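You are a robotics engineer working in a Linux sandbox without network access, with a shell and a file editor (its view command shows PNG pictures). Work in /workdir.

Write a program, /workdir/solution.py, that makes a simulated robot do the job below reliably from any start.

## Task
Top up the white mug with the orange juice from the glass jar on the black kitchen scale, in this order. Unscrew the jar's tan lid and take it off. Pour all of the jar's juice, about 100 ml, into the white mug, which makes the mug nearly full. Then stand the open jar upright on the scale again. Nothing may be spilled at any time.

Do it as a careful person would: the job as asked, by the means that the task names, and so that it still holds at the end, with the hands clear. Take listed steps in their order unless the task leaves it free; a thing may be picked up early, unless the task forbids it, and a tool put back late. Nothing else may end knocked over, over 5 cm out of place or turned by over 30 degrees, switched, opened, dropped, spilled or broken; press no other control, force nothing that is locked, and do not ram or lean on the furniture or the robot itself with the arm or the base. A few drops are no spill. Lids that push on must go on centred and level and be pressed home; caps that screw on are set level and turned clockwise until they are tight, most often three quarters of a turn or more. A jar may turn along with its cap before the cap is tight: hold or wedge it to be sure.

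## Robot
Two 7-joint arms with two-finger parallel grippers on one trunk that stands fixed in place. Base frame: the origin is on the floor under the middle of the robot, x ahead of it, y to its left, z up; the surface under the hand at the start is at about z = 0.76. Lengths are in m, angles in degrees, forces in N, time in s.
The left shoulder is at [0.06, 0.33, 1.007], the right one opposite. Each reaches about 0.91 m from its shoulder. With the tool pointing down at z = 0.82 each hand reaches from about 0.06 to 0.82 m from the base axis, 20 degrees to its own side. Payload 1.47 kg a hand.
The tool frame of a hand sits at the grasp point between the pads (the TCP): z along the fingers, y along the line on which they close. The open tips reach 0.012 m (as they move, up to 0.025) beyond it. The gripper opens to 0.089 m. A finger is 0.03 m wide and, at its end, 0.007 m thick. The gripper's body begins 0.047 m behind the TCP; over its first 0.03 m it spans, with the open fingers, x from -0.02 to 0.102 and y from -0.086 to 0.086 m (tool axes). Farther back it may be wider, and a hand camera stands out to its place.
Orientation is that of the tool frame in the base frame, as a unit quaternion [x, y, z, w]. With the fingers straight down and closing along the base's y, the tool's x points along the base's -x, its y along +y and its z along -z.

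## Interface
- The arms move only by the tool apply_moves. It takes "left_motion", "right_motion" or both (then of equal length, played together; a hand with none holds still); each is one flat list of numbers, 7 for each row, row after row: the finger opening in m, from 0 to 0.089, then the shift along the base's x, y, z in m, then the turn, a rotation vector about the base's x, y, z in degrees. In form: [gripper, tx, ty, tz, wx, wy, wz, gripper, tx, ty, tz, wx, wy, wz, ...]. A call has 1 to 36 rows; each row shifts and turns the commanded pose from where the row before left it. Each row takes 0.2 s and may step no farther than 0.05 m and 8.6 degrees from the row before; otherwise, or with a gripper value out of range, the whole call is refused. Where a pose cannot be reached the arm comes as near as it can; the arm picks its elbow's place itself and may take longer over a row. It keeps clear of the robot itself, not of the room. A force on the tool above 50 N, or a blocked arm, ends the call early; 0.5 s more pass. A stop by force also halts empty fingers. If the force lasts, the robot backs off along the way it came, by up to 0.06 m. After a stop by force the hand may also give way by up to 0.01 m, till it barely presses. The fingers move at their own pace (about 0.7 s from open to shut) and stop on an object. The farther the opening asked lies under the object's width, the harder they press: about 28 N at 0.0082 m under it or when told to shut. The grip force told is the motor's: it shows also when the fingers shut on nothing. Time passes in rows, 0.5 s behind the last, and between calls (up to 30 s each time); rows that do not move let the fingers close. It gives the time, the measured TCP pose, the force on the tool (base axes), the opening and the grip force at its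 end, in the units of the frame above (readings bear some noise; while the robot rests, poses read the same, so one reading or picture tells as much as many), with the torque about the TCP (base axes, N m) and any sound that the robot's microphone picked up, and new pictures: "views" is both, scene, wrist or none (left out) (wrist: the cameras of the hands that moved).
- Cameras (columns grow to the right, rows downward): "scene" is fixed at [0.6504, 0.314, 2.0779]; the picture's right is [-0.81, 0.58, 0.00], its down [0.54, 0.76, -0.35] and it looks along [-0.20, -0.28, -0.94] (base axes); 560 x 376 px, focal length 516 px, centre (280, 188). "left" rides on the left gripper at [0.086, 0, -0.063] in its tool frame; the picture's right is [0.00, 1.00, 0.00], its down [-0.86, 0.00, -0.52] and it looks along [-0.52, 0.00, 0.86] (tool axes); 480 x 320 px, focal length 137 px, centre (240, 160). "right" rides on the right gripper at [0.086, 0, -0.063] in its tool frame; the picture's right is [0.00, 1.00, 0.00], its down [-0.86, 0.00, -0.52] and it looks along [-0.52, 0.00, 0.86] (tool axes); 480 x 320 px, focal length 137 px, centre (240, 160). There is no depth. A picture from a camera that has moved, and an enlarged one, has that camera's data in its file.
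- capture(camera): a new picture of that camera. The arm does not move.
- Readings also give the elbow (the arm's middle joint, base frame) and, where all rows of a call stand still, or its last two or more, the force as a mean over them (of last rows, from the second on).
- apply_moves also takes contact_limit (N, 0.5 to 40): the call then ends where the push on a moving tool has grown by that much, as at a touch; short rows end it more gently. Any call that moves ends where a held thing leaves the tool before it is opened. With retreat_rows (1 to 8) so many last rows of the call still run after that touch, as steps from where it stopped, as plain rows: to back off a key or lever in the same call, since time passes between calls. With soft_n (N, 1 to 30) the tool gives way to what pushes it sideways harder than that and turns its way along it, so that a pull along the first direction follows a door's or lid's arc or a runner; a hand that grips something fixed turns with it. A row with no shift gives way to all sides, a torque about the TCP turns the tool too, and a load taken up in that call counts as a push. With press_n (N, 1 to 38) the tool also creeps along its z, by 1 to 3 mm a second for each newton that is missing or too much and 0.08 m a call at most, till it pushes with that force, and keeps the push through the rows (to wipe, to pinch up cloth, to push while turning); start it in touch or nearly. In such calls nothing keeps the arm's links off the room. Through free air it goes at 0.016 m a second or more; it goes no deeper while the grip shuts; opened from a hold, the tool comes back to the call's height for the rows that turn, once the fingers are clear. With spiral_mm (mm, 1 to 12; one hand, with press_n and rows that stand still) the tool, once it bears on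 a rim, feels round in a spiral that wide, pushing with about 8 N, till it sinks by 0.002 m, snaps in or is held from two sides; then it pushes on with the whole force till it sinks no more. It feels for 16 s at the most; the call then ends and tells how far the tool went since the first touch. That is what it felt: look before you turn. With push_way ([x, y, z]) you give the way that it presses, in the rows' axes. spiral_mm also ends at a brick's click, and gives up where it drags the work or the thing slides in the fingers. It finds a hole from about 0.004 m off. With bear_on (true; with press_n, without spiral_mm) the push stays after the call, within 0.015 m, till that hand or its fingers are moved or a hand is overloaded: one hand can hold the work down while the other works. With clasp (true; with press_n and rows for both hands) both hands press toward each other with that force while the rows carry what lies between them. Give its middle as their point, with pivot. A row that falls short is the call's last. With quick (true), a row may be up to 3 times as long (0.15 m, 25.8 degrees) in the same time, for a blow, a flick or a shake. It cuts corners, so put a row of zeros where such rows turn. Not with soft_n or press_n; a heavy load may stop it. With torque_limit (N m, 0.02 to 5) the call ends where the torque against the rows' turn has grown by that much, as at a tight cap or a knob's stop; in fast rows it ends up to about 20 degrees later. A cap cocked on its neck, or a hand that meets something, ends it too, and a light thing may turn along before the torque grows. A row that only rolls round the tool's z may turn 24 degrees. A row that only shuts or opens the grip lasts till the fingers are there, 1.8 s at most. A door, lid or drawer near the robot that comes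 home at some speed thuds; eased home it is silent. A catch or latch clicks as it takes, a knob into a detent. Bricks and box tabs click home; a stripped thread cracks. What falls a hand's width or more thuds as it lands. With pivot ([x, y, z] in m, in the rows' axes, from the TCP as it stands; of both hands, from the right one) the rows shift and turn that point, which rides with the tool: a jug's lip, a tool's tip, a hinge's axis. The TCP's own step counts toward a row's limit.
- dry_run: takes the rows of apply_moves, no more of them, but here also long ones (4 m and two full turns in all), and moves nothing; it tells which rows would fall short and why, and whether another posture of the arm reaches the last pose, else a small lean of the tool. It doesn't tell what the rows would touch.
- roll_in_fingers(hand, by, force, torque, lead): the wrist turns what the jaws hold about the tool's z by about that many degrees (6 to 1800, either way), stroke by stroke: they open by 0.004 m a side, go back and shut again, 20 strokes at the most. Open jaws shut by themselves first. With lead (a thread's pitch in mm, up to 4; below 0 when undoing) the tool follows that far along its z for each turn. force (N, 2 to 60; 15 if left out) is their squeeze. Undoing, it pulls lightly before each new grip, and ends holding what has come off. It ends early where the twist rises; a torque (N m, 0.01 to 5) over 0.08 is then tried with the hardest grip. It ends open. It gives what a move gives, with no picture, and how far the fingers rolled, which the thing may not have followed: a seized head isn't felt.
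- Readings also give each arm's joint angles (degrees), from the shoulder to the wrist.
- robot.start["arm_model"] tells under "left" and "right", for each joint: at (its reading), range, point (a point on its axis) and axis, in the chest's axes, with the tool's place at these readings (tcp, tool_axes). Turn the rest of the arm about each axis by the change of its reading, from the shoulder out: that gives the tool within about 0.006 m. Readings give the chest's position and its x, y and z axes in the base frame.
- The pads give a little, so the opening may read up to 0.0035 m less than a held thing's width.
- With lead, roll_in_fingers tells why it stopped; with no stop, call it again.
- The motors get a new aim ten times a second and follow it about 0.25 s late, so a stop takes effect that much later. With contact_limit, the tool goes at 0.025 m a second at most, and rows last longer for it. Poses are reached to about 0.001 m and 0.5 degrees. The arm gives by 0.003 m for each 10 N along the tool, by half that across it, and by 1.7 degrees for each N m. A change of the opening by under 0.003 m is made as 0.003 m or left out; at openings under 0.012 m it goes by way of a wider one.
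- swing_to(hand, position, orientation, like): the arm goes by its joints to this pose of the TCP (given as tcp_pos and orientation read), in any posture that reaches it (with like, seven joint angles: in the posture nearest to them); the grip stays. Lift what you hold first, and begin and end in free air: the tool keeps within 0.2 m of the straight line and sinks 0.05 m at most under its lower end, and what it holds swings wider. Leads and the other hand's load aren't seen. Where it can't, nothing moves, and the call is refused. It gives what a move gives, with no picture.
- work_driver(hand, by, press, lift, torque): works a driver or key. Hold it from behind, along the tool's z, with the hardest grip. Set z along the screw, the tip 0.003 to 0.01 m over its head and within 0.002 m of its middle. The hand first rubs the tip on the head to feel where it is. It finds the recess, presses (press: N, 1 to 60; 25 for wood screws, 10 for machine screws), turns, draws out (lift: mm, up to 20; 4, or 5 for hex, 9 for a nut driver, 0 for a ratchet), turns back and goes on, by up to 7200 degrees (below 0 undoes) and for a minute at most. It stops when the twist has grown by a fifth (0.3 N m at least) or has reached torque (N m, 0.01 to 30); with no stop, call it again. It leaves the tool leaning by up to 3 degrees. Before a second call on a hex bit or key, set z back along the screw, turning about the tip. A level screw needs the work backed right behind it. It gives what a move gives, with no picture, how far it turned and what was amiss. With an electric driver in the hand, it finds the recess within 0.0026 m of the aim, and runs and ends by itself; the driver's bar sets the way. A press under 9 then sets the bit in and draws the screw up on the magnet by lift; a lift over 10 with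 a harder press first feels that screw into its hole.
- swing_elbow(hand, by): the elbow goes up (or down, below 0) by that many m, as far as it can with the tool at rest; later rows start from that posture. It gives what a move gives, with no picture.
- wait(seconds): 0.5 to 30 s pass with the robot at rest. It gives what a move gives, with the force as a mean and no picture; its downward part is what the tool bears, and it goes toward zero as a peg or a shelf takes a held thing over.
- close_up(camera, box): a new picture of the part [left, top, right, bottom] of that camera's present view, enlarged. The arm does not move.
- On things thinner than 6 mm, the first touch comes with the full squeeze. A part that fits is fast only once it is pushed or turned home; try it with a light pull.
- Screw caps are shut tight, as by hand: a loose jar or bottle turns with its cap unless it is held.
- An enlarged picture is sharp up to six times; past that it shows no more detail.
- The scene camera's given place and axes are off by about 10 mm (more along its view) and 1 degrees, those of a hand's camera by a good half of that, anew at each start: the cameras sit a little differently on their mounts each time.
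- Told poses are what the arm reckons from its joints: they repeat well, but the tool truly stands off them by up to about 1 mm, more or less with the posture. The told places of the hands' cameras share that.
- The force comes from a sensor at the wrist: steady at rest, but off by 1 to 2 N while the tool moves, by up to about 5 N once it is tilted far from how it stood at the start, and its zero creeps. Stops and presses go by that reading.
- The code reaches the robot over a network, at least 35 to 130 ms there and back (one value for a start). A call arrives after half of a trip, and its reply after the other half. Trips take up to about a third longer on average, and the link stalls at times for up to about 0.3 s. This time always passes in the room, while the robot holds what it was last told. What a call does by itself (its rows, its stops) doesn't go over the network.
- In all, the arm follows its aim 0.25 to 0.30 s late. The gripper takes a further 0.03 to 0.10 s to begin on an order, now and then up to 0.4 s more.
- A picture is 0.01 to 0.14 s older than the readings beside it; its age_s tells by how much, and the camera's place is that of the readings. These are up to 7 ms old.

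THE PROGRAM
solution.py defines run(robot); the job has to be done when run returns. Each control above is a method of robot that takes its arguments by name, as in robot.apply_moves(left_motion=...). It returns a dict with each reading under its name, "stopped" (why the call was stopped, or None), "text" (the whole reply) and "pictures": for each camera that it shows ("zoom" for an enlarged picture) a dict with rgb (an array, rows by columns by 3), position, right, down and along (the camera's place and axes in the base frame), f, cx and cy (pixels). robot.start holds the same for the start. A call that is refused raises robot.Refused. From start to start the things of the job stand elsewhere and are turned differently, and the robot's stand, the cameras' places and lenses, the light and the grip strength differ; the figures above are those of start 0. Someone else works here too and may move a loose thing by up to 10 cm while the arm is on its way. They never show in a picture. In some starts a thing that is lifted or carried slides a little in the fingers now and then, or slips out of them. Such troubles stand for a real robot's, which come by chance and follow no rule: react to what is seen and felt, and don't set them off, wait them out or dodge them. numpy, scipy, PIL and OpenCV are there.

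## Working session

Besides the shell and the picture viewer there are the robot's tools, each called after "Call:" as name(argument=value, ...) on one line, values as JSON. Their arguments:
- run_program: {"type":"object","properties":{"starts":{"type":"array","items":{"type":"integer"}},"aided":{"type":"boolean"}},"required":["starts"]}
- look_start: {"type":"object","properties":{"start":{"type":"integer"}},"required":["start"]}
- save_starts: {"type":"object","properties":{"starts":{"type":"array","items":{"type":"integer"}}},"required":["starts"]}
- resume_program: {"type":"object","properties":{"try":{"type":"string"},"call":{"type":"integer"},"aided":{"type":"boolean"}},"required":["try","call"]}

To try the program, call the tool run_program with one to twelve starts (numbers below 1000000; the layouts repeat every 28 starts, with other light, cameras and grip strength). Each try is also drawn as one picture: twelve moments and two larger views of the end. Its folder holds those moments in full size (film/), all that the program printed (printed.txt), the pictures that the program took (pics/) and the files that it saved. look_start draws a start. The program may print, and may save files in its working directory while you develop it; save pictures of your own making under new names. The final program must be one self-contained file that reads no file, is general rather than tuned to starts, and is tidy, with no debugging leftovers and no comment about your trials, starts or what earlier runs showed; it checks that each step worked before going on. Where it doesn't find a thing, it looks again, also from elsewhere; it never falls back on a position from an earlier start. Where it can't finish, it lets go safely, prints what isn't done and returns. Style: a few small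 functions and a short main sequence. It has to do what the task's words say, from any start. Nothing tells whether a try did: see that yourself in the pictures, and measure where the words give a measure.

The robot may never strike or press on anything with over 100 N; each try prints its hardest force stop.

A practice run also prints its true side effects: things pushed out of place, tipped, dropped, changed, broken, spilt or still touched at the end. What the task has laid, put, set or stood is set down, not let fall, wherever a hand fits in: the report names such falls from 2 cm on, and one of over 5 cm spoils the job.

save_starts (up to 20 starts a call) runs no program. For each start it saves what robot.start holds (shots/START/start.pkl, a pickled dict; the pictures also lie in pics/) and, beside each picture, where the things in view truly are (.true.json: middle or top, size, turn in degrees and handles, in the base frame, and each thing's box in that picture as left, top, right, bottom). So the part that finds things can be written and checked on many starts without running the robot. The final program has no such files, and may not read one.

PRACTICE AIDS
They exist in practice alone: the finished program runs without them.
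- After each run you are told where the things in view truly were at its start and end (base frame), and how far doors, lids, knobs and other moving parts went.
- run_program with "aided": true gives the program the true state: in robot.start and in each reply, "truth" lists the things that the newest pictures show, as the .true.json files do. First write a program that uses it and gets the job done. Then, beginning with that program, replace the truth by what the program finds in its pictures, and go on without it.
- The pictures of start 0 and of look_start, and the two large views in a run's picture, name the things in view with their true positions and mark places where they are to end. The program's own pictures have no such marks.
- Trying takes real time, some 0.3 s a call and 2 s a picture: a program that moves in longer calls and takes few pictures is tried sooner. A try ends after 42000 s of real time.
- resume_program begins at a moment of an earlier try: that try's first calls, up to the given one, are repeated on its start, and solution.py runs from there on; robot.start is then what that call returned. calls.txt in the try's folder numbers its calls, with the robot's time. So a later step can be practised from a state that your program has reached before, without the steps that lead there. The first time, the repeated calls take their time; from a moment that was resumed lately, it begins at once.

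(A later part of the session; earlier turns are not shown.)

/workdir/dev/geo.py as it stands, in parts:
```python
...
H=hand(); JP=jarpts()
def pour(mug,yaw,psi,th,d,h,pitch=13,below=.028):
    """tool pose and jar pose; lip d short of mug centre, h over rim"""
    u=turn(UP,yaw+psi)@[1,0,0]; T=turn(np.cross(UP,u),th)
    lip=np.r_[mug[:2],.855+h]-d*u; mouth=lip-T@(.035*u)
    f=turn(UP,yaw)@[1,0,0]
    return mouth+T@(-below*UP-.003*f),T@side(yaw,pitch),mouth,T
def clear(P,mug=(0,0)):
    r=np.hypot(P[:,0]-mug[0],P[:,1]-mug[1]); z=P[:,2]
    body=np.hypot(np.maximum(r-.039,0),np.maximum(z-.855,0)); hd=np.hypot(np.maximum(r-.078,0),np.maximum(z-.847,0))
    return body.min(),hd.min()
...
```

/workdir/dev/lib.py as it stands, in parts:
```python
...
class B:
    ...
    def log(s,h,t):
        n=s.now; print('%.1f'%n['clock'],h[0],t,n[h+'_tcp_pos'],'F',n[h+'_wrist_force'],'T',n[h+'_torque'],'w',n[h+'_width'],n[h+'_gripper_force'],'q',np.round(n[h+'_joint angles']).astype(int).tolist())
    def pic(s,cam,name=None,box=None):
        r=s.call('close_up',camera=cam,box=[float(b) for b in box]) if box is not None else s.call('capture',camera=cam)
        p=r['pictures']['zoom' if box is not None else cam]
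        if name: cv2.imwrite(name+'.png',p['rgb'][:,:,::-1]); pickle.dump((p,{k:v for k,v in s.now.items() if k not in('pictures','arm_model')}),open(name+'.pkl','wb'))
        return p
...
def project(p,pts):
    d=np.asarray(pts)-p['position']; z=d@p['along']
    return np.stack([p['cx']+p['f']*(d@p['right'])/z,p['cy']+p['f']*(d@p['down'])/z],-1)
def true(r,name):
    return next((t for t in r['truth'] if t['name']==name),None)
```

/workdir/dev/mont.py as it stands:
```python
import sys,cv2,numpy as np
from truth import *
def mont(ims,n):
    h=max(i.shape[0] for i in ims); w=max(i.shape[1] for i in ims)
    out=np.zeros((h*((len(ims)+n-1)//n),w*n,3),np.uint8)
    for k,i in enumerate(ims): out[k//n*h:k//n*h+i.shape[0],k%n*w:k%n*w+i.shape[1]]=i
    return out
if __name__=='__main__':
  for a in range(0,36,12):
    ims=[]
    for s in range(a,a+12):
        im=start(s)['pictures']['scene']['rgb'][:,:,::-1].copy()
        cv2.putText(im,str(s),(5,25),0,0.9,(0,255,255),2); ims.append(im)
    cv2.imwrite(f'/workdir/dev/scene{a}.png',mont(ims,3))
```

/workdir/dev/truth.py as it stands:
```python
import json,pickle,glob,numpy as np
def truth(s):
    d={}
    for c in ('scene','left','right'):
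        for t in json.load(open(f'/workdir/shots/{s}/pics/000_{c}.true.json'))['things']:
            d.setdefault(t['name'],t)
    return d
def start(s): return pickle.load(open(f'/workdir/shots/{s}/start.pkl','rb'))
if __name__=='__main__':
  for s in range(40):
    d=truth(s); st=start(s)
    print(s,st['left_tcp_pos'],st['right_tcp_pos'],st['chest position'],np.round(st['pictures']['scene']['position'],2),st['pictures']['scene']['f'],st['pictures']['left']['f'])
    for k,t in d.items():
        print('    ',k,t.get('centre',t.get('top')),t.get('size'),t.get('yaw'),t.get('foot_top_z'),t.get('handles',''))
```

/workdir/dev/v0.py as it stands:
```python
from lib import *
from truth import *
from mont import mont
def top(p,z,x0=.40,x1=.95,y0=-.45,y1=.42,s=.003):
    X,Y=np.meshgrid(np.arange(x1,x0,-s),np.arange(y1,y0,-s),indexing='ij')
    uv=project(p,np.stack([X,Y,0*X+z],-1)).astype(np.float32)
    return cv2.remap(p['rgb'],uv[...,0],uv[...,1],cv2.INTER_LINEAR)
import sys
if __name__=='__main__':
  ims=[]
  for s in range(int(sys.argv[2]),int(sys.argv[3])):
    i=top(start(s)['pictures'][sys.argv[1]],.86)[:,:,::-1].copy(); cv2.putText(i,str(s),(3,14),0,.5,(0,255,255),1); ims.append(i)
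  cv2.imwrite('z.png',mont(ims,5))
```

View /workdir/dev/z.png

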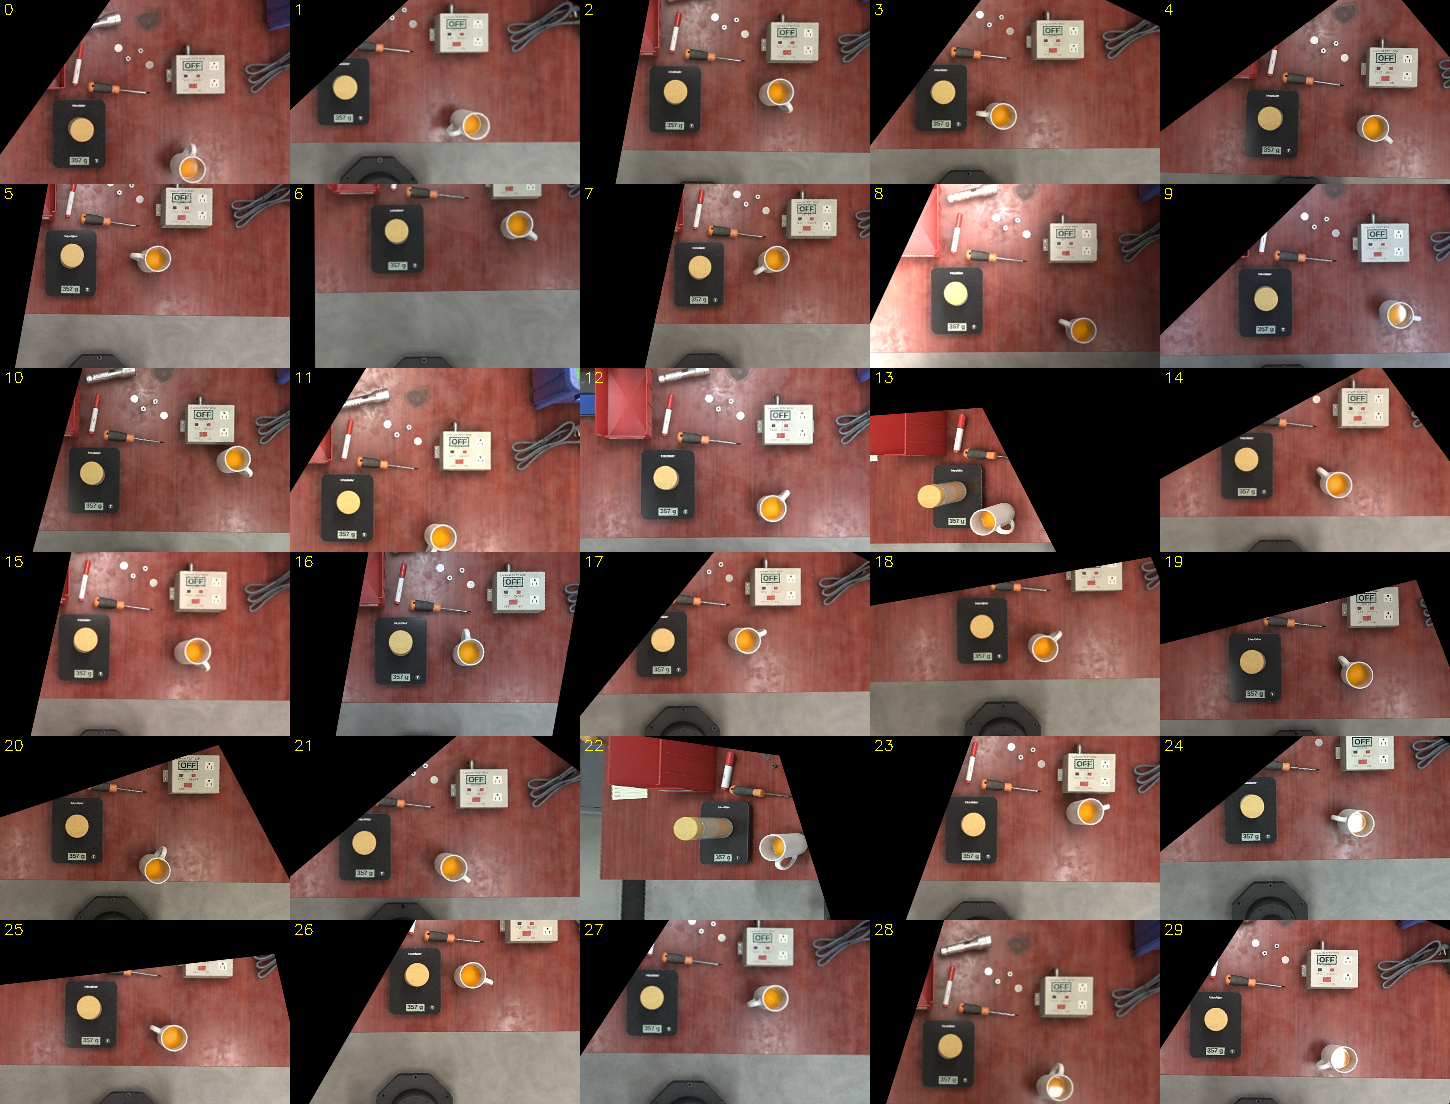

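Call:
save_starts(starts=[40,41,42,43,44,45,46,47,48,49,50,51,52,53,54,55,56,57,58,59])

```text
shots/40: start.pkl, pics/000_scene.true.json, pics/000_right.true.json, pics/000_left.true.json
shots/41: start.pkl, pics/000_scene.true.json, pics/000_right.true.json, pics/000_left.true.json
shots/42: start.pkl, pics/000_scene.true.json, pics/000_right.true.json, pics/000_left.true.json
shots/43: start.pkl, pics/000_scene.true.json, pics/000_right.true.json, pics/000_left.true.json
shots/44: start.pkl, pics/000_scene.true.json, pics/000_right.true.json, pics/000_left.true.json
shots/45: start.pkl, pics/000_scene.true.json, pics/000_right.true.json, pics/000_left.true.json
shots/46: start.pkl, pics/000_scene.true.json, pics/000_right.true.json, pics/000_left.true.json
shots/47: start.pkl, pics/000_scene.true.json, pics/000_right.true.json, pics/000_left.true.json
shots/48: start.pkl, pics/000_scene.true.json, pics/000_right.true.json, pics/000_left.true.json
shots/49: start.pkl, pics/000_scene.true.json, pics/000_right.true.json, pics/000_left.true.json
shots/50: start.pkl, pics/000_scene.true.json, pics/000_right.true.json, pics/000_left.true.json
shots/51: start.pkl, pics/000_scene.true.json, pics/000_right.true.json, pics/000_left.true.json
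shots/52: start.pkl, pics/000_scene.true.json, pics/000_right.true.json, pics/000_left.true.json
shots/53: start.pkl, pics/000_scene.true.json, pics/000_right.true.json, pics/000_left.true.json
shots/54: start.pkl, pics/000_scene.true.json, pics/000_right.true.json, pics/000_left.true.json
shots/55: start.pkl, pics/000_scene.true.json, pics/000_right.true.json, pics/000_left.true.json
shots/56: start.pkl, pics/000_scene.true.json, pics/000_right.true.json, pics/000_left.true.json
shots/57: start.pkl, pics/000_scene.true.json, pics/000_right.true.json, pics/000_left.true.json
shots/58: start.pkl, pics/000_scene.true.json, pics/000_right.true.json, pics/000_left.true.json
shots/59: start.pkl, pics/000_scene.true.json, pics/000_right.true.json, pics/000_left.true.json
```

```bash
cd /workdir/dev; python v0.py left 0 20; cp z.png z1.png; python v0.py right 0 15; python - <<'E'
import cv2,numpy as np
cv2.imwrite('/workdir/dev/z.png',np.vstack([cv2.imread('/workdir/dev/z1.png')[:184*3],cv2.imread('/workdir/dev/z.png')]))
E
```

```text
(no output)
```

View /workdir/dev/z.png

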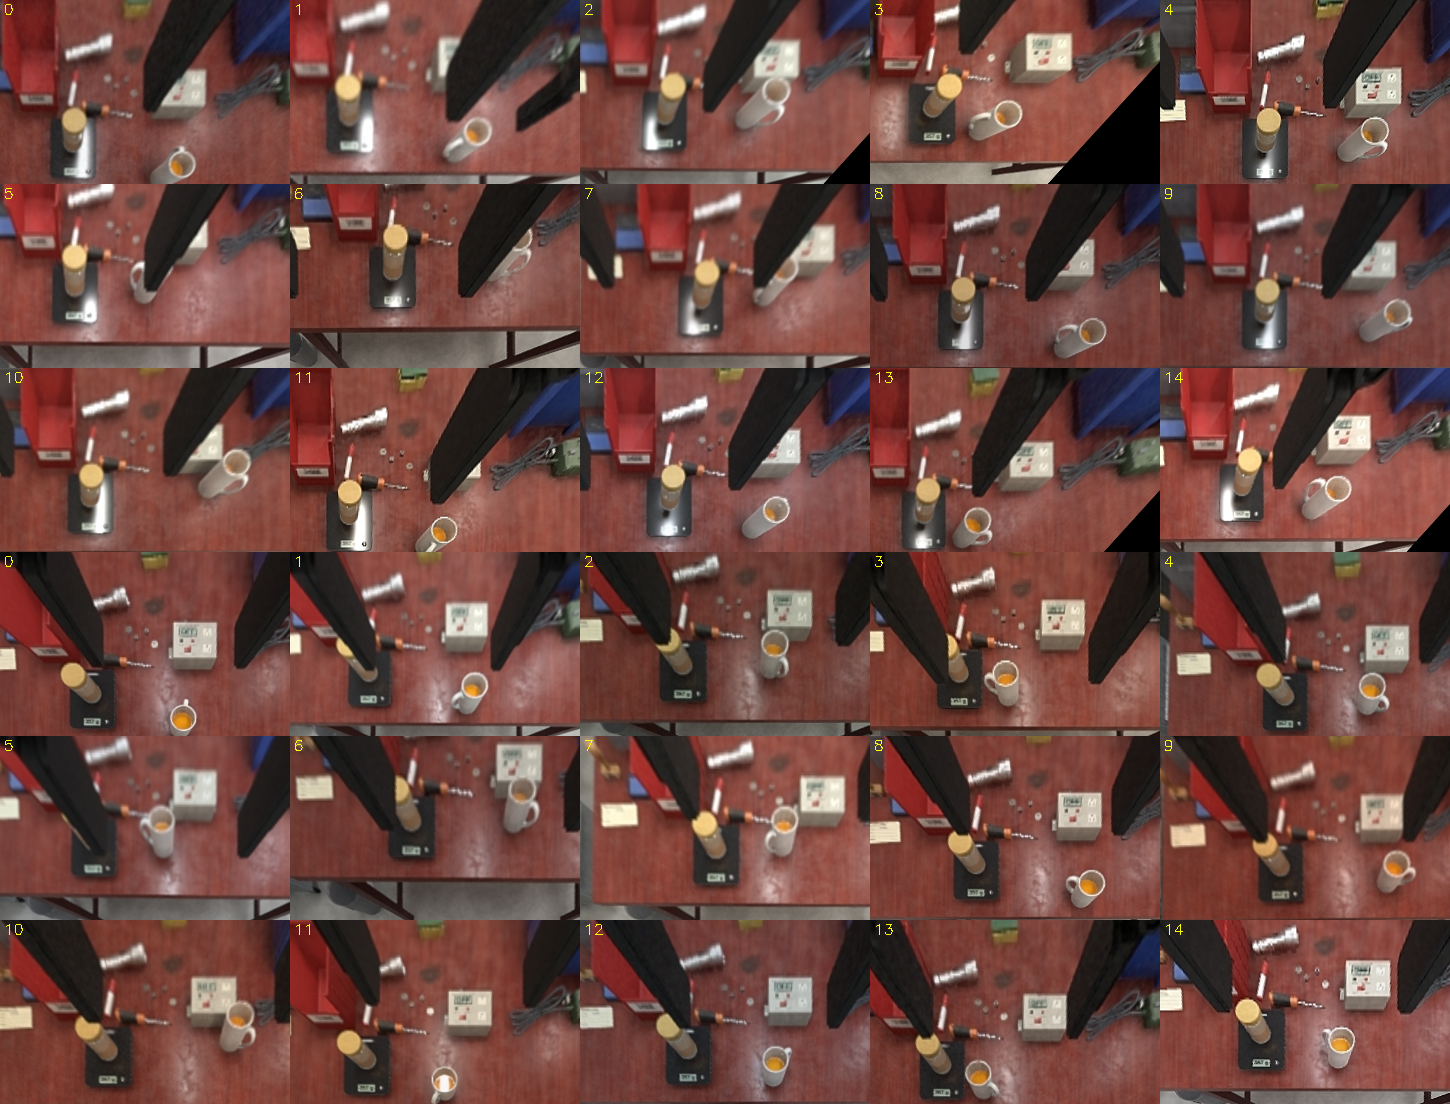

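```bash
cd /workdir/dev; cat > v1.py <<'E'
from lib import *
from truth import *
def px(p,P):
    uv=project(p,P[None]).astype(np.float32); return cv2.remap(p['rgb'],uv[...,0],uv[...,1],cv2.INTER_LINEAR)[0].astype(float)
a=np.linspace(0,6.28,24); D=np.c_[np.cos(a),np.sin(a),0*a]
import json
for s in range(60):
    st=start(s); t=truth(s); p=st['pictures']['scene']; im=p['rgb']
    bx={x['name']:x['box'] for x in json.load(open(f'/workdir/shots/{s}/pics/000_scene.true.json'))['things']}
    l=bx['lid']; m=bx['mug']
    L=np.median(im[int(l[1]+.3*(l[3]-l[1])):int(l[1]+.7*(l[3]-l[1])),int(l[0]+.3*(l[2]-l[0])):int(l[0]+.7*(l[2]-l[0]))].reshape(-1,3),0)
    M=im[int(m[1]):int(m[3]),int(m[0]):int(m[2])].reshape(-1,3).astype(float)
    J=np.median(M[np.argsort(M[:,2]-M[:,1])[:40]],0); W=np.median(M[np.argsort(-M[:,2])[100:200]],0); T=np.median(M[np.argsort(M[:,1]-M[:,0]+M[:,1]-M[:,2])[:100]],0)
    print(s,'lid',L.astype(int),'juice',J.astype(int),'white',W.astype(int),'table',T.astype(int),np.round(t['lid']['centre'],3),np.round(t['mug']['centre'],3),t['lid']['size'],t['mug']['size'][2]) if s%2==0 or s in(9,11,13) else 0
E
python v1.py
```

```text
Traceback (most recent call last):
  File "/workdir/dev/v1.py", line 9, in <module>
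    bx={x['name']:x['box'] for x in json.load(open(f'/workdir/shots/{s}/pics/000_scene.true.json'))['things']}
                  ~^^^^^^^
KeyError: 'box'
```

```bash
cd /workdir/dev; python -c "
import json;d=json.load(open('/workdir/shots/0/pics/000_scene.true.json'));print([k for k in d]);print(d['things'][:2])"
```

```text
['time_s', 'things']
[{'name': 'frosted glass jar', 'centre': [0.578, 0.2, 0.815], 'size': [0.07, 0.07, 0.074], 'yaw': -90.0, 'tilt': 0, 'foot_top_z': [0.778, 0.852], 'box': [264, 309, 292, 323]}, {'name': 'mug', 'centre': [0.475, -0.133, 0.807], 'size': [0.116, 0.078, 0.095], 'yaw': -10.0, 'tilt': 0, 'foot_top_z': [0.76, 0.855], 'handles': [[0.527, -0.143, 0.815]], 'box': [214, 155, 256, 195]}]
```

```bash
cd /workdir/dev; sed -i "s/\['things'\]}/['things'] if 'box' in x}/; s/l=bx\['lid'\]; m=bx\['mug'\]/l=bx.get('lid'); m=bx.get('mug')\n    if not l or not m: print(s,'missing',l,m); continue/" v1.py; python v1.py
```

```text
0 lid [223 180 115] juice [249 158  40] white [226 208 197] table [168 116 110] [0.578 0.2   0.855] [ 0.475 -0.133  0.807] [0.07, 0.07, 0.025] 0.095
1 missing None [176, 180, 222, 222]
2 lid [225 189 120] juice [240 156  18] white [237 230 218] table [132  77  67] [0.678 0.15  0.855] [ 0.667 -0.176  0.807] [0.07, 0.07, 0.025] 0.095
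4 lid [195 166 107] juice [230 151  22] white [241 234 228] table [138  92  87] [0.578 0.1   0.855] [ 0.545 -0.226  0.807] [0.07, 0.07, 0.025] 0.095
5 missing None [200, 165, 241, 224]
6 missing None [203, 106, 239, 148]
8 lid [255 255 196] juice [176 109  11] white [160 148 139] table [85 45 40] [0.628 0.15  0.855] [ 0.52  -0.229  0.807] [0.07, 0.07, 0.025] 0.095
9 lid [202 182 130] juice [225 159  56] white [254 249 248] table [133 105 112] [0.628 0.1   0.855] [ 0.57  -0.321  0.807] [0.07, 0.07, 0.025] 0.095
10 lid [209 177 109] juice [252 166  18] white [249 241 223] table [129  69  60] [0.628 0.15  0.855] [ 0.665 -0.309  0.807] [0.07, 0.07, 0.025] 0.095
11 lid [255 229 141] juice [255 185  23] white [255 241 222] table [137  78  68] [0.578 0.25  0.855] [ 0.458 -0.03   0.807] [0.07, 0.07, 0.025] 0.095
12 lid [252 221 151] juice [255 184  37] white [255 255 250] table [161 105 101] [0.628 0.15  0.855] [ 0.548 -0.182  0.807] [0.07, 0.07, 0.025] 0.095
13 lid [255 221 136] juice [255 190  35] white [255 255 254] table [146  71  60] [0.578 0.25  0.855] [0.486 0.082 0.807] [0.07, 0.07, 0.025] 0.095
14 lid [236 197 126] juice [240 152  30] white [255 235 220] table [146  83  74] [0.678 0.15  0.855] [ 0.613 -0.116  0.807] [0.07, 0.07, 0.025] 0.095
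16 lid [214 195 136] juice [227 158  26] white [254 255 254] table [129  77  74] [0.678 0.1   0.855] [ 0.668 -0.106  0.807] [0.07, 0.07, 0.025] 0.095
18 lid [236 191 116] juice [253 158  18] white [254 235 218] table [150  91  81] [0.728 0.1   0.855] [ 0.668 -0.105  0.807] [0.07, 0.07, 0.025] 0.095
20 missing None [158, 182, 211, 238]
22 lid [226 209 140] juice [221 154  31] white [251 255 255] table [128  66  59] [0.678 0.1   0.855] [ 0.603 -0.149  0.807] [0.07, 0.07, 0.025] 0.095
24 missing None [149, 200, 193, 250]
25 missing None [172, 227, 232, 275]
26 missing None [170, 202, 219, 266]
27 missing None [191, 169, 236, 212]
28 lid [211 174 106] juice [214 137  43] white [249 238 222] table [143  86  76] [0.578 0.2   0.855] [ 0.475 -0.133  0.807] [0.07, 0.07, 0.025] 0.095
30 lid [233 201 131] juice [238 156  30] white [255 245 230] table [161  93  81] [0.678 0.15  0.855] [ 0.667 -0.176  0.807] [0.07, 0.07, 0.025] 0.095
32 lid [214 178 118] juice [247 160  24] white [248 237 231] table [137  73  66] [0.578 0.1   0.855] [ 0.545 -0.226  0.807] [0.07, 0.07, 0.025] 0.095
33 missing None [187, 208, 229, 261]
34 missing None [206, 113, 239, 157]
35 missing None [164, 283, 229, 336]
36 lid [226 194 134] juice [234 156  29] white [209 204 201] table [133  90  90] [0.628 0.15  0.855] [ 0.519 -0.229  0.807] [0.07, 0.07, 0.025] 0.095
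38 lid [196 173 119] juice [232 159  26] white [206 202 201] table [108  64  60] [0.628 0.15  0.855] [ 0.665 -0.309  0.807] [0.07, 0.07, 0.025] 0.095
40 lid [232 208 143] juice [253 188  83] white [255 255 255] table [174 127 129] [0.628 0.15  0.855] [ 0.548 -0.182  0.807] [0.07, 0.07, 0.025] 0.095
42 missing None [247, 115, 286, 158]
43 missing None [204, 163, 239, 211]
44 missing None [181, 186, 239, 236]
46 missing None [201, 252, 253, 303]
48 lid [255 216 145] juice [255 183  30] white [255 255 255] table [154  89  84] [0.678 0.2   0.855] [ 0.561 -0.052  0.807] [0.07, 0.07, 0.025] 0.095
50 lid [205 171 111] juice [220 141  17] white [234 223 214] table [124  75  70] [0.678 0.1   0.855] [ 0.603 -0.149  0.807] [0.07, 0.07, 0.025] 0.095
52 lid [247 215 146] juice [239 161  57] white [255 251 250] table [160 101  96] [0.728 0.15  0.855] [ 0.675 -0.156  0.807] [0.07, 0.07, 0.025] 0.095
54 missing None [182, 274, 231, 316]
55 missing None [202, 139, 239, 189]
56 lid [183 154 100] juice [208 134  20] white [192 183 174] table [118  73  68] [0.578 0.2   0.855] [ 0.475 -0.133  0.807] [0.07, 0.07, 0.025] 0.095
57 missing None [164, 189, 215, 235]
58 missing None [186, 163, 230, 219]
```

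```bash
cd /workdir/dev; cat > vis.py <<'E'
from lib import *
LID=dict(name='lid',z=.868,r=.035); MUG=dict(name='mug',z=.855,r=.039)
def sample(pic,pts):
    uv=project(pic,pts); uv[(pts-pic['position'])@pic['along']<.02]=-9
    uv=np.clip(uv,-9,9999).astype(np.float32)
    return cv2.remap(pic['rgb'].astype(np.float32),uv[...,0],uv[...,1],cv2.INTER_LINEAR)
def ramp(x,a,b): return np.clip((x-a)/(b-a),0,1)
def colours(rgb):
    r,g,b=np.moveaxis(np.log(rgb+8),-1,0); red,yellow=r-g,g-b
    lit=ramp(rgb[...,1],55,95)
    tan=lit*ramp(yellow,.14,.24)*ramp(yellow,.8,.62)*ramp(red,.42,.3)
    juice=ramp(rgb[...,0],70,110)*ramp(yellow,.5,.8)*ramp(red,.75,.6)
    white=lit*ramp(yellow,.3,.2)*ramp(red,.3,.2)
    return tan,juice,white
def band(mask,a,b,cell):
    n=int(b/cell); r=np.hypot(*np.mgrid[-n:n+1,-n:n+1])*cell; k=((r>=a)&(r<=b)).astype(np.float32)
    return cv2.filter2D(mask.astype(np.float32),-1,k/k.sum(),borderType=cv2.BORDER_CONSTANT)
def search(pic,thing,mid=(.65,0),half=.6,cell=.002):
    g=np.arange(-half,half,cell); X,Y=np.meshgrid(mid[0]+g,mid[1]+g,indexing='ij'); P=np.dstack([X,Y,0*X+thing['z']])
    tan,juice,white=colours(sample(pic,P))
    if thing is LID: s=band(tan,0,.033,cell)-band(tan,.038,.046,cell)-.5*band(white,.038,.046,cell)
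    else:
        full=np.clip(tan+juice+white,0,1)
        s=.35*band(full,0,.033,cell)+.4*band(white,.034,.039,cell)-.75*band(full,.043,.05,cell)+.25*ramp(band(juice,0,.033,cell),0,.15)
    i=np.unravel_index(s.argmax(),s.shape); 
    s2=np.where(np.hypot(X-X[i],Y-Y[i])>.06,s,-1); j=np.unravel_index(s2.argmax(),s.shape)
    return P[i],s[i],P[j],s2[j]
E
cat > v2.py <<'E'
from vis import *
from truth import *
import sys
for cam in ('scene','left','right'):
  for T in (LID,MUG):
    o=[]
    for s in range(60):
        p=start(s)['pictures'][cam]; t=np.array(truth(s)[T['name'] if T is MUG else 'frosted glass jar']['centre'])
        a,sa,b,sb=search(p,T); o.append((s,np.linalg.norm((a-t)[:2]),sa,sb,*(a-t)[:2]))
    o=np.array(o); ok=o[:,1]<.05
    print(cam,T['name'],'ok',ok.sum(),'err med/max',np.median(o[ok,1]).round(4),o[ok,1].max().round(4),'score min',np.sort(o[ok,2])[:4].round(2),'2nd max',np.sort(o[ok,3])[-4:].round(2),'min gap',np.sort(o[ok,2]-o[ok,3])[:3].round(2),'bad',[(int(a),round(b,2)) for a,b in o[~ok][:,[0,2]]])
E
python v2.py
```

```text
scene lid ok 60 err med/max 0.0144 0.032 score min [0.64 0.69 0.72 0.73] 2nd max [0.62 0.63 0.67 0.69] min gap [0.16 0.17 0.27] bad []
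scene mug ok 54 err med/max 0.0236 0.0463 score min [0.46 0.48 0.51 0.53] 2nd max [0.57 0.58 0.58 0.58] min gap [0.04 0.07 0.09] bad [(6, np.float64(0.65)), (9, np.float64(0.5)), (24, np.float64(0.41)), (29, np.float64(0.4)), (36, np.float64(0.43)), (40, np.float64(0.44))]
left lid ok 59 err med/max 0.0089 0.0286 score min [0.46 0.46 0.49 0.55] 2nd max [0.54 0.54 0.55 0.63] min gap [0.01 0.03 0.04] bad [(56, np.float64(0.53))]
left mug ok 30 err med/max 0.0196 0.0377 score min [0.44 0.46 0.46 0.48] 2nd max [0.49 0.53 0.53 0.53] min gap [0.02 0.03 0.05] bad [(1, np.float64(0.45)), (2, np.float64(0.45)), (5, np.float64(0.42)), (6, np.float64(0.43)), (7, np.float64(0.42)), (9, np.float64(0.42)), (10, np.float64(0.41)), (15, np.float64(0.42)), (16, np.float64(0.46)), (17, np.float64(0.53)), (23, np.float64(0.42)), (24, np.float64(0.39)), (26, np.float64(0.41)), (27, np.float64(0.46)), (30, np.float64(0.38)), (33, np.float64(0.48)), (34, np.float64(0.46)), (35, np.float64(0.46)), (38, np.float64(0.49)), (43, np.float64(0.39)), (44, np.float64(0.43)), (45, np.float64(0.51)), (46, np.float64(0.44)), (48, np.float64(0.51)), (49, np.float64(0.54)), (51, np.float64(0.42)), (52, np.float64(0.53)), (54, np.float64(0.51)), (55, np.float64(0.38)), (58, np.float64(0.4))]
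right lid ok 41 err med/max 0.0089 0.0306 score min [0.46 0.46 0.46 0.47] 2nd max [0.51 0.51 0.55 0.57] min gap [0.02 0.05 0.09] bad [(1, np.float64(0.58)), (2, np.float64(0.4)), (3, np.float64(0.51)), (5, np.float64(0.62)), (15, np.float64(0.45)), (17, np.float64(0.44)), (18, np.float64(0.44)), (25, np.float64(0.48)), (27, np.float64(0.44)), (31, np.float64(0.48)), (33, np.float64(0.52)), (34, np.float64(0.39)), (35, np.float64(0.53)), (36, np.float64(0.6)), (44, np.float64(0.36)), (45, np.float64(0.58)), (53, np.float64(0.39)), (55, np.float64(0.47)), (58, np.float64(0.49))]
right mug ok 46 err med/max 0.0182 0.0357 score min [0.45 0.45 0.47 0.47] 2nd max [0.47 0.5  0.51 0.55] min gap [0.   0.02 0.02] bad [(5, np.float64(0.46)), (6, np.float64(0.43)), (7, np.float64(0.42)), (11, np.float64(0.4)), (23, np.float64(0.42)), (27, np.float64(0.43)), (34, np.float64(0.42)), (35, np.float64(0.46)), (38, np.float64(0.45)), (39, np.float64(0.43)), (42, np.float64(0.46)), (49, np.float64(0.46)), (51, np.float64(0.42)), (55, np.float64(0.45))]
```

```bash
cd /workdir/dev; cat > vis.py <<'E'
from lib import *
from collections import namedtuple
Thing=namedtuple('Thing','name top radius channel edges')
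LID=Thing('lid',.868,.035,1,((.035,-1),)); MUG=Thing('mug',.855,.039,2,((.039,-1),(.035,1)))
def sample(pic,pts):
    uv=project(pic,pts); uv[(pts-pic['position'])@pic['along']<.02]=-9
    uv=np.clip(uv,-9,9999).astype(np.float32)
    return cv2.remap(pic['rgb'].astype(np.float32),uv[...,0],uv[...,1],cv2.INTER_LINEAR,borderMode=cv2.BORDER_REPLICATE)
def ramp(x,a,b): return np.clip((x-a)/(b-a),0,1)
def colours(rgb):
    r,g,b=np.moveaxis(np.log(rgb+8),-1,0); red,yellow=r-g,g-b
    lit=ramp(rgb[...,1],55,95)
    tan=lit*ramp(yellow,.12,.22)*ramp(yellow,.8,.62)*ramp(red,.42,.3)
    juice=ramp(rgb[...,0],70,110)*ramp(yellow,.5,.8)*ramp(red,.75,.6)
    white=lit*ramp(yellow,.35,.22)*ramp(red,.35,.22)
    return tan,juice,white
def band(mask,a,b,cell):
    n=int(b/cell); r=np.hypot(*np.mgrid[-n:n+1,-n:n+1])*cell; k=((r>=a)&(r<=b)).astype(np.float32)
    return cv2.filter2D(mask.astype(np.float32),-1,k/k.sum(),borderType=cv2.BORDER_CONSTANT)
def search(pic,thing,mid=(.65,0),half=.6,cell=.002):
    g=np.arange(-half,half,cell); X,Y=np.meshgrid(mid[0]+g,mid[1]+g,indexing='ij'); P=np.dstack([X,Y,0*X+thing.top])
    rgb=sample(pic,P); tan,juice,white=colours(rgb)
    gx,gy=np.gradient(cv2.GaussianBlur(np.log(rgb[...,thing.channel]+30),(0,0),max(.6,.0006/cell)),cell)
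    s=0
    for a in np.linspace(0,2*np.pi,48,endpoint=False):
        d=np.array([np.cos(a),np.sin(a)]); slope=gx*d[0]+gy*d[1]; across=abs(gx*d[1]-gy*d[0])
        for r,sign in thing.edges:
            e=np.maximum(sign*slope-across,0)
            s=s+np.roll(e/(e+25),-np.round(r*d/cell).astype(int),(0,1))/48/len(thing.edges)
    if thing is LID: s=s*band(tan,0,.031,cell)
    else: s=s*band(white,.035,.039,cell)**.5*band(np.maximum(white,juice),0,.035,cell)**.5*(.6+.4*ramp(band(juice,0,.035,cell),0,.1))
    i=np.unravel_index(s.argmax(),s.shape); 
    s2=np.where(np.hypot(X-X[i],Y-Y[i])>.05,s,-1); j=np.unravel_index(s2.argmax(),s.shape)
    return P[i],s[i],P[j],s2[j]
E
sed -i "s/T\['name'\]/T.name/g; s/(int(a),round(b,2))/(int(a),round(float(b),2))/" v2.py; time python v2.py
```

```text
scene lid ok 60 err med/max 0.014 0.0321 score min [0.8  0.8  0.83 0.84] 2nd max [0.27 0.27 0.29 0.29] min gap [0.54 0.54 0.57] bad []/workdir/dev/vis.py:31: RuntimeWarning: invalid value encountered in sqrt
  else: s=s*band(white,.035,.039,cell)**.5*band(np.maximum(white,juice),0,.035,cell)**.5*(.6+.4*ramp(band(juice,0,.035,cell),0,.1))
numpy/_core/fromnumeric.py:3860: RuntimeWarning: Mean of empty slice.
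  return _methods._mean(a, axis=axis, dtype=dtype,
numpy/_core/_methods.py:144: RuntimeWarning: invalid value encountered in scalar divide
  ret = ret.dtype.type(ret / rcount)
Traceback (most recent call last):
  File "/workdir/dev/v2.py", line 11, in <module>
    print(cam,T.name,'ok',ok.sum(),'err med/max',np.median(o[ok,1]).round(4),o[ok,1].max().round(4),'score min',np.sort(o[ok,2])[:4].round(2),'2nd max',np.sort(o[ok,3])[-4:].round(2),'min gap',np.sort(o[ok,2]-o[ok,3])[:3].round(2),'bad',[(int(a),round(float(b),2)) for a,b in o[~ok][:,[0,2]]])
                                                                             ~~~~~~~~~~~^^
ValueError: zero-size array to reduction operation maximum which has no identity

real	0m19.570s
user	0m18.515s
sys	0m1.226s
```

```bash
cd /workdir/dev; sed -i 's/return cv2.filter2D(mask.astype(np.float32),-1,k\/k.sum(),borderType=cv2.BORDER_CONSTANT)/return cv2.filter2D(mask.astype(np.float32),-1,k\/k.sum(),borderType=cv2.BORDER_CONSTANT).clip(0)/' vis.py; time python v2.py
```

```text
scene lid ok 60 err med/max 0.014 0.0321 score min [0.8  0.8  0.83 0.84] 2nd max [0.27 0.27 0.29 0.29] min gap [0.54 0.54 0.57] bad []
scene mug ok 59 err med/max 0.0231 0.0441 score min [0.3  0.32 0.43 0.45] 2nd max [0.14 0.15 0.15 0.16] min gap [0.16 0.2  0.31] bad [(6, 0.62)]
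left lid ok 60 err med/max 0.0089 0.0197 score min [0.58 0.6  0.6  0.6 ] 2nd max [0.29 0.3  0.32 0.36] min gap [0.35 0.38 0.39] bad []
left mug ok 51 err med/max 0.0191 0.0414 score min [0.14 0.18 0.19 0.2 ] 2nd max [0.16 0.16 0.16 0.16] min gap [0.02 0.06 0.07] bad [(5, 0.15), (6, 0.09), (7, 0.1), (16, 0.12), (26, 0.11), (33, 0.15), (46, 0.12), (54, 0.13), (55, 0.16)]
right lid ok 37 err med/max 0.0072 0.0184 score min [0.23 0.24 0.26 0.33] 2nd max [0.31 0.31 0.31 0.34] min gap [0.01 0.01 0.03] bad [(1, 0.19), (3, 0.33), (5, 0.17), (6, 0.26), (15, 0.13), (17, 0.25), (18, 0.25), (20, 0.4), (21, 0.3), (25, 0.35), (27, 0.22), (31, 0.18), (33, 0.2), (34, 0.12), (35, 0.17), (36, 0.17), (42, 0.19), (44, 0.24), (45, 0.26), (50, 0.25), (53, 0.26), (55, 0.15), (58, 0.29)]
right mug ok 60 err med/max 0.0192 0.0352 score min [0.15 0.2  0.21 0.22] 2nd max [0.13 0.14 0.15 0.16] min gap [0.02 0.08 0.09] bad []
real	0m55.720s
user	0m53.065s
sys	0m3.301s
```

```bash
cd /workdir/dev; cat > g2.py <<'E'
from geo import *
for psi in (45,60):
  for below in (.030,.022):
    print('psi',psi,'below',below)
    for th in (0,10,20,30,40,45,50,55,60,70,80,90,100,110,120):
        h=np.interp(th,[0,40,50,60,70,90,120],[.112,.068,.052,.040,.032,.026,.026])
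        p,R,m,T=pour((0,0),0,psi,th,-.009,h,below=below)
        o={'jar':round(clear(JP@T.T+m)[0]*1e3),'jarh':round(clear(JP@T.T+m)[1]*1e3)}
        for k in H:
            P=H[k]@R.T+p; o[k]=(round(min(clear(P))*1e3),round(P[:,2].min(),3).item())
        if psi==45 and below==.03 or th in (50,60,70,90,120): print('  ',th,round(h*1e3),o)
E
python g2.py
```

```text
psi 45 below 0.03
   0 112 {'jar': 38, 'jarh': 46, 'finger': (63, 0.918), 'body': (81, 0.928), 'cam': (167, 1.02), 'pod': (67, 0.903)}
   10 101 {'jar': 28, 'jarh': 36, 'finger': (52, 0.907), 'body': (78, 0.924), 'cam': (164, 1.018), 'pod': (76, 0.909)}
   20 90 {'jar': 20, 'jarh': 28, 'finger': (42, 0.897), 'body': (76, 0.922), 'cam': (160, 1.014), 'pod': (84, 0.916)}
   30 79 {'jar': 15, 'jarh': 23, 'finger': (34, 0.889), 'body': (74, 0.921), 'cam': (153, 1.008), 'pod': (93, 0.924)}
   40 68 {'jar': 11, 'jarh': 19, 'finger': (27, 0.882), 'body': (73, 0.919), 'cam': (145, 1.0), 'pod': (100, 0.932)}
   45 60 {'jar': 9, 'jarh': 16, 'finger': (22, 0.877), 'body': (70, 0.916), 'cam': (138, 0.993), 'pod': (101, 0.934)}
   50 52 {'jar': 9, 'jarh': 12, 'finger': (17, 0.872), 'body': (67, 0.913), 'cam': (129, 0.984), 'pod': (101, 0.936)}
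   55 46 {'jar': 10, 'jarh': 12, 'finger': (14, 0.869), 'body': (66, 0.912), 'cam': (123, 0.978), 'pod': (103, 0.939)}
   60 40 {'jar': 11, 'jarh': 11, 'finger': (11, 0.866), 'body': (64, 0.911), 'cam': (116, 0.97), 'pod': (104, 0.942)}
   70 32 {'jar': 14, 'jarh': 15, 'finger': (11, 0.866), 'body': (65, 0.912), 'cam': (105, 0.958), 'pod': (109, 0.951)}
   80 29 {'jar': 20, 'jarh': 24, 'finger': (16, 0.871), 'body': (69, 0.918), 'cam': (97, 0.949), 'pod': (116, 0.962)}
   90 26 {'jar': 26, 'jarh': 34, 'finger': (17, 0.872), 'body': (67, 0.915), 'cam': (88, 0.932), 'pod': (121, 0.968)}
   100 26 {'jar': 26, 'jarh': 34, 'finger': (20, 0.875), 'body': (67, 0.914), 'cam': (76, 0.916), 'pod': (125, 0.974)}
   110 26 {'jar': 26, 'jarh': 34, 'finger': (24, 0.879), 'body': (66, 0.913), 'cam': (63, 0.898), 'pod': (127, 0.977)}
   120 26 {'jar': 26, 'jarh': 34, 'finger': (28, 0.883), 'body': (63, 0.91), 'cam': (51, 0.881), 'pod': (128, 0.977)}
psi 45 below 0.022
   50 52 {'jar': 9, 'jarh': 12, 'finger': (22, 0.877), 'body': (72, 0.918), 'cam': (135, 0.99), 'pod': (104, 0.941)}
   60 40 {'jar': 11, 'jarh': 11, 'finger': (15, 0.87), 'body': (68, 0.915), 'cam': (120, 0.974), 'pod': (106, 0.946)}
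   70 32 {'jar': 14, 'jarh': 15, 'finger': (14, 0.869), 'body': (68, 0.915), 'cam': (108, 0.961), 'pod': (111, 0.953)}
   90 26 {'jar': 26, 'jarh': 34, 'finger': (17, 0.872), 'body': (68, 0.915), 'cam': (89, 0.932), 'pod': (120, 0.968)}
   120 26 {'jar': 26, 'jarh': 34, 'finger': (24, 0.879), 'body': (59, 0.906), 'cam': (52, 0.877), 'pod': (125, 0.973)}
psi 60 below 0.03
   50 52 {'jar': 9, 'jarh': 12, 'finger': (14, 0.869), 'body': (51, 0.898), 'cam': (121, 0.976), 'pod': (85, 0.918)}
   60 40 {'jar': 11, 'jarh': 11, 'finger': (8, 0.863), 'body': (47, 0.894), 'cam': (107, 0.961), 'pod': (87, 0.922)}
   70 32 {'jar': 14, 'jarh': 15, 'finger': (7, 0.862), 'body': (47, 0.894), 'cam': (96, 0.948), 'pod': (91, 0.929)}
   90 26 {'jar': 26, 'jarh': 34, 'finger': (13, 0.868), 'body': (50, 0.898), 'cam': (78, 0.922), 'pod': (101, 0.947)}
   120 26 {'jar': 26, 'jarh': 34, 'finger': (25, 0.876), 'body': (48, 0.895), 'cam': (42, 0.873), 'pod': (111, 0.958)}
psi 60 below 0.022
   50 52 {'jar': 9, 'jarh': 12, 'finger': (19, 0.874), 'body': (57, 0.904), 'cam': (127, 0.981), 'pod': (87, 0.923)}
   60 40 {'jar': 11, 'jarh': 11, 'finger': (12, 0.867), 'body': (51, 0.898), 'cam': (112, 0.965), 'pod': (88, 0.926)}
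   70 32 {'jar': 14, 'jarh': 15, 'finger': (10, 0.865), 'body': (50, 0.897), 'cam': (100, 0.951), 'pod': (92, 0.932)}
   90 26 {'jar': 26, 'jarh': 34, 'finger': (13, 0.868), 'body': (51, 0.898), 'cam': (79, 0.922), 'pod': (100, 0.947)}
   120 26 {'jar': 26, 'jarh': 34, 'finger': (21, 0.872), 'body': (44, 0.891), 'cam': (43, 0.869), 'pod': (108, 0.954)}
```

```bash
cd /workdir/dev; cat >> truth.py <<'E'
def axis(m):
    a=np.radians(m['yaw']); return np.array(m['centre'])-.019*np.array([np.cos(a),np.sin(a),0])
E
python - <<'E'
import re
s=open('/workdir/dev/truth.py').read()
i=s.index("if __name__"); j=s.index("def axis")
open('/workdir/dev/truth.py','w').write(s[:i]+s[j:]+s[i:j])
E
cat > v3.py <<'E'
from vis import *
from truth import *
o=[]
for s in range(60):
    p=start(s)['pictures']['right']; m=truth(s)['mug']; t=np.array(m['centre']); a=np.radians(m['yaw'])
    q=search(p,MUG,t,.12,.001)[0]; e=(q-t)[:2]; o.append((e@[np.cos(a),np.sin(a)],e@[-np.sin(a),np.cos(a)],*(q-axis(m))[:2]))
o=np.array(o); print(o.mean(0),o.std(0))
for s in range(28):
    j=np.array(truth(s)['frosted glass jar']['centre']); m=truth(s)['mug']; a=axis(m); print(s,j[:2],(a-j)[:2].round(3),m['yaw'],'Dr %.3f'%np.hypot(a[0]-.06,a[1]+.33),'Dl %.3f'%np.hypot(j[0]-.06,j[1]-.33))
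E
python v3.py
```

```text
[-0.018   0.0003 -0.004  -0.0008] [0.0053 0.0072 0.0065 0.0047]
0 [0.578 0.2  ] [-0.122 -0.33 ] -10.0 Dr 0.444 Dl 0.534
1 [0.678 0.25 ] [-0.115 -0.389] 114.0 Dr 0.538 Dl 0.623
2 [0.678 0.15 ] [ 0.004 -0.315] -143.0 Dr 0.644 Dl 0.644
3 [0.678 0.2  ] [-0.073 -0.182] 85.0 Dr 0.647 Dl 0.632
4 [0.578 0.1  ] [-0.022 -0.311] -127.0 Dr 0.511 Dl 0.567
5 [0.728 0.2  ] [-0.007 -0.263] 79.0 Dr 0.713 Dl 0.681
6 [0.778 0.1  ] [ 0.016 -0.37 ] -126.0 Dr 0.737 Dl 0.754
7 [0.678 0.05 ] [ 0.027 -0.241] 126.0 Dr 0.660 Dl 0.678
8 [0.628 0.15 ] [-0.116 -0.396] 65.0 Dr 0.460 Dl 0.596
9 [0.628 0.1  ] [-0.054 -0.402] -102.0 Dr 0.515 Dl 0.613
10 [0.628 0.15 ] [ 0.05  -0.445] -132.0 Dr 0.619 Dl 0.596
11 [0.578 0.25 ] [-0.104 -0.29 ] 148.0 Dr 0.506 Dl 0.524
12 [0.628 0.15 ] [-0.093 -0.318] -46.0 Dr 0.502 Dl 0.596
13 [0.578 0.25 ] [-0.081 -0.152] -125.0 Dr 0.611 Dl 0.524
14 [0.678 0.15 ] [-0.078 -0.28 ] 48.0 Dr 0.576 Dl 0.644
15 [0.678 0.15 ] [-0.029 -0.339] -140.0 Dr 0.605 Dl 0.644
16 [0.678 0.1  ] [-0.029 -0.208] 7.0 Dr 0.629 Dl 0.659
17 [0.678 0.15 ] [-0.004 -0.261] -67.0 Dr 0.652 Dl 0.644
18 [0.728 0.1  ] [-0.072 -0.19 ] -50.0 Dr 0.642 Dl 0.706
19 [0.628 0.15 ] [-0.043 -0.315] 43.0 Dr 0.550 Dl 0.596
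20 [0.678 0.2  ] [-0.134 -0.244] -24.0 Dr 0.562 Dl 0.632
21 [0.628 0.2  ] [-0.076 -0.265] -130.0 Dr 0.559 Dl 0.583
22 [0.678 0.1  ] [-0.056 -0.247] -175.0 Dr 0.591 Dl 0.659
23 [0.678 0.1  ] [ 0.042 -0.351] -75.0 Dr 0.665 Dl 0.659
24 [0.728 0.15 ] [-0.058 -0.324] 76.0 Dr 0.630 Dl 0.692
25 [0.678 0.15 ] [-0.089 -0.258] 64.0 Dr 0.573 Dl 0.644
26 [0.778 0.05 ] [-0.002 -0.167] -109.0 Dr 0.747 Dl 0.771
27 [0.728 0.2  ] [ 0.003 -0.376] 108.0 Dr 0.688 Dl 0.681
```

```bash
cd /workdir; ls runs/014_start4/*.png runs/013_start22/*.png runs/013_start0/*.png runs/012_start22/*.png runs/013_start1/*.png; ls runs/013_start22/pics | head
```

```text
runs/012_start22/film.png
runs/013_start0/film.png
runs/013_start1/film.png
runs/013_start22/film.png
runs/014_start4/film.png
runs/014_start4/open.png
000_left.json
000_left.png
000_right.json
000_right.png
000_scene.json
000_scene.png
006_right.json
006_right.png
007_right.json
007_right.png
```

```bash
cd /workdir/dev; python - <<'E'
import cv2,glob
from mont import mont
f=['../runs/014_start4/open.png']+[x for s in (22,0,1) for x in sorted(glob.glob(f'../runs/013_start{s}/pics/0*_right.png'))[1:]]
print(f); cv2.imwrite('z.png',mont([cv2.imread(x) for x in f[:9]],3))
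E
```

```text
['../runs/014_start4/open.png', '../runs/013_start22/pics/006_right.png', '../runs/013_start22/pics/007_right.png', '../runs/013_start22/pics/009_right.png', '../runs/013_start22/pics/010_right.png', '../runs/013_start22/pics/011_right.png', '../runs/013_start22/pics/012_right.png', '../runs/013_start22/pics/013_right.png', '../runs/013_start22/pics/015_right.png', '../runs/013_start22/pics/016_right.png', '../runs/013_start22/pics/017_right.png', '../runs/013_start22/pics/018_right.png', '../runs/013_start22/pics/019_right.png', '../runs/013_start22/pics/021_right.png', '../runs/013_start22/pics/022_right.png', '../runs/013_start22/pics/023_right.png', '../runs/013_start22/pics/025_right.png', '../runs/013_start22/pics/026_right.png', '../runs/013_start0/pics/006_right.png', '../runs/013_start0/pics/008_right.png', '../runs/013_start0/pics/009_right.png', '../runs/013_start0/pics/010_right.png', '../runs/013_start0/pics/011_right.png', '../runs/013_start0/pics/012_right.png', '../runs/013_start0/pics/014_right.png', '../runs/013_start0/pics/015_right.png', '../runs/013_start0/pics/016_right.png', '../runs/013_start0/pics/017_right.png', '../runs/013_start0/pics/018_right.png', '../runs/013_start0/pics/020_right.png', '../runs/013_start0/pics/021_right.png', '../runs/013_start0/pics/022_right.png', '../runs/013_start0/pics/023_right.png', '../runs/013_start0/pics/025_right.png', '../runs/013_start0/pics/026_right.png', '../runs/013_start1/pics/006_right.png', '../runs/013_start1/pics/008_right.png', '../runs/013_start1/pics/009_right.png', '../runs/013_start1/pics/010_right.png', '../runs/013_start1/pics/011_right.png', '../runs/013_start1/pics/012_right.png', '../runs/013_start1/pics/013_right.png', '../runs/013_start1/pics/015_right.png', '../runs/013_start1/pics/016_right.png',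 '../runs/013_start1/pics/017_right.png', '../runs/013_start1/pics/018_right.png', '../runs/013_start1/pics/019_right.png', '../runs/013_start1/pics/021_right.png', '../runs/013_start1/pics/022_right.png', '../runs/013_start1/pics/023_right.png', '../runs/013_start1/pics/024_right.png', '../runs/013_start1/pics/026_right.png']
```

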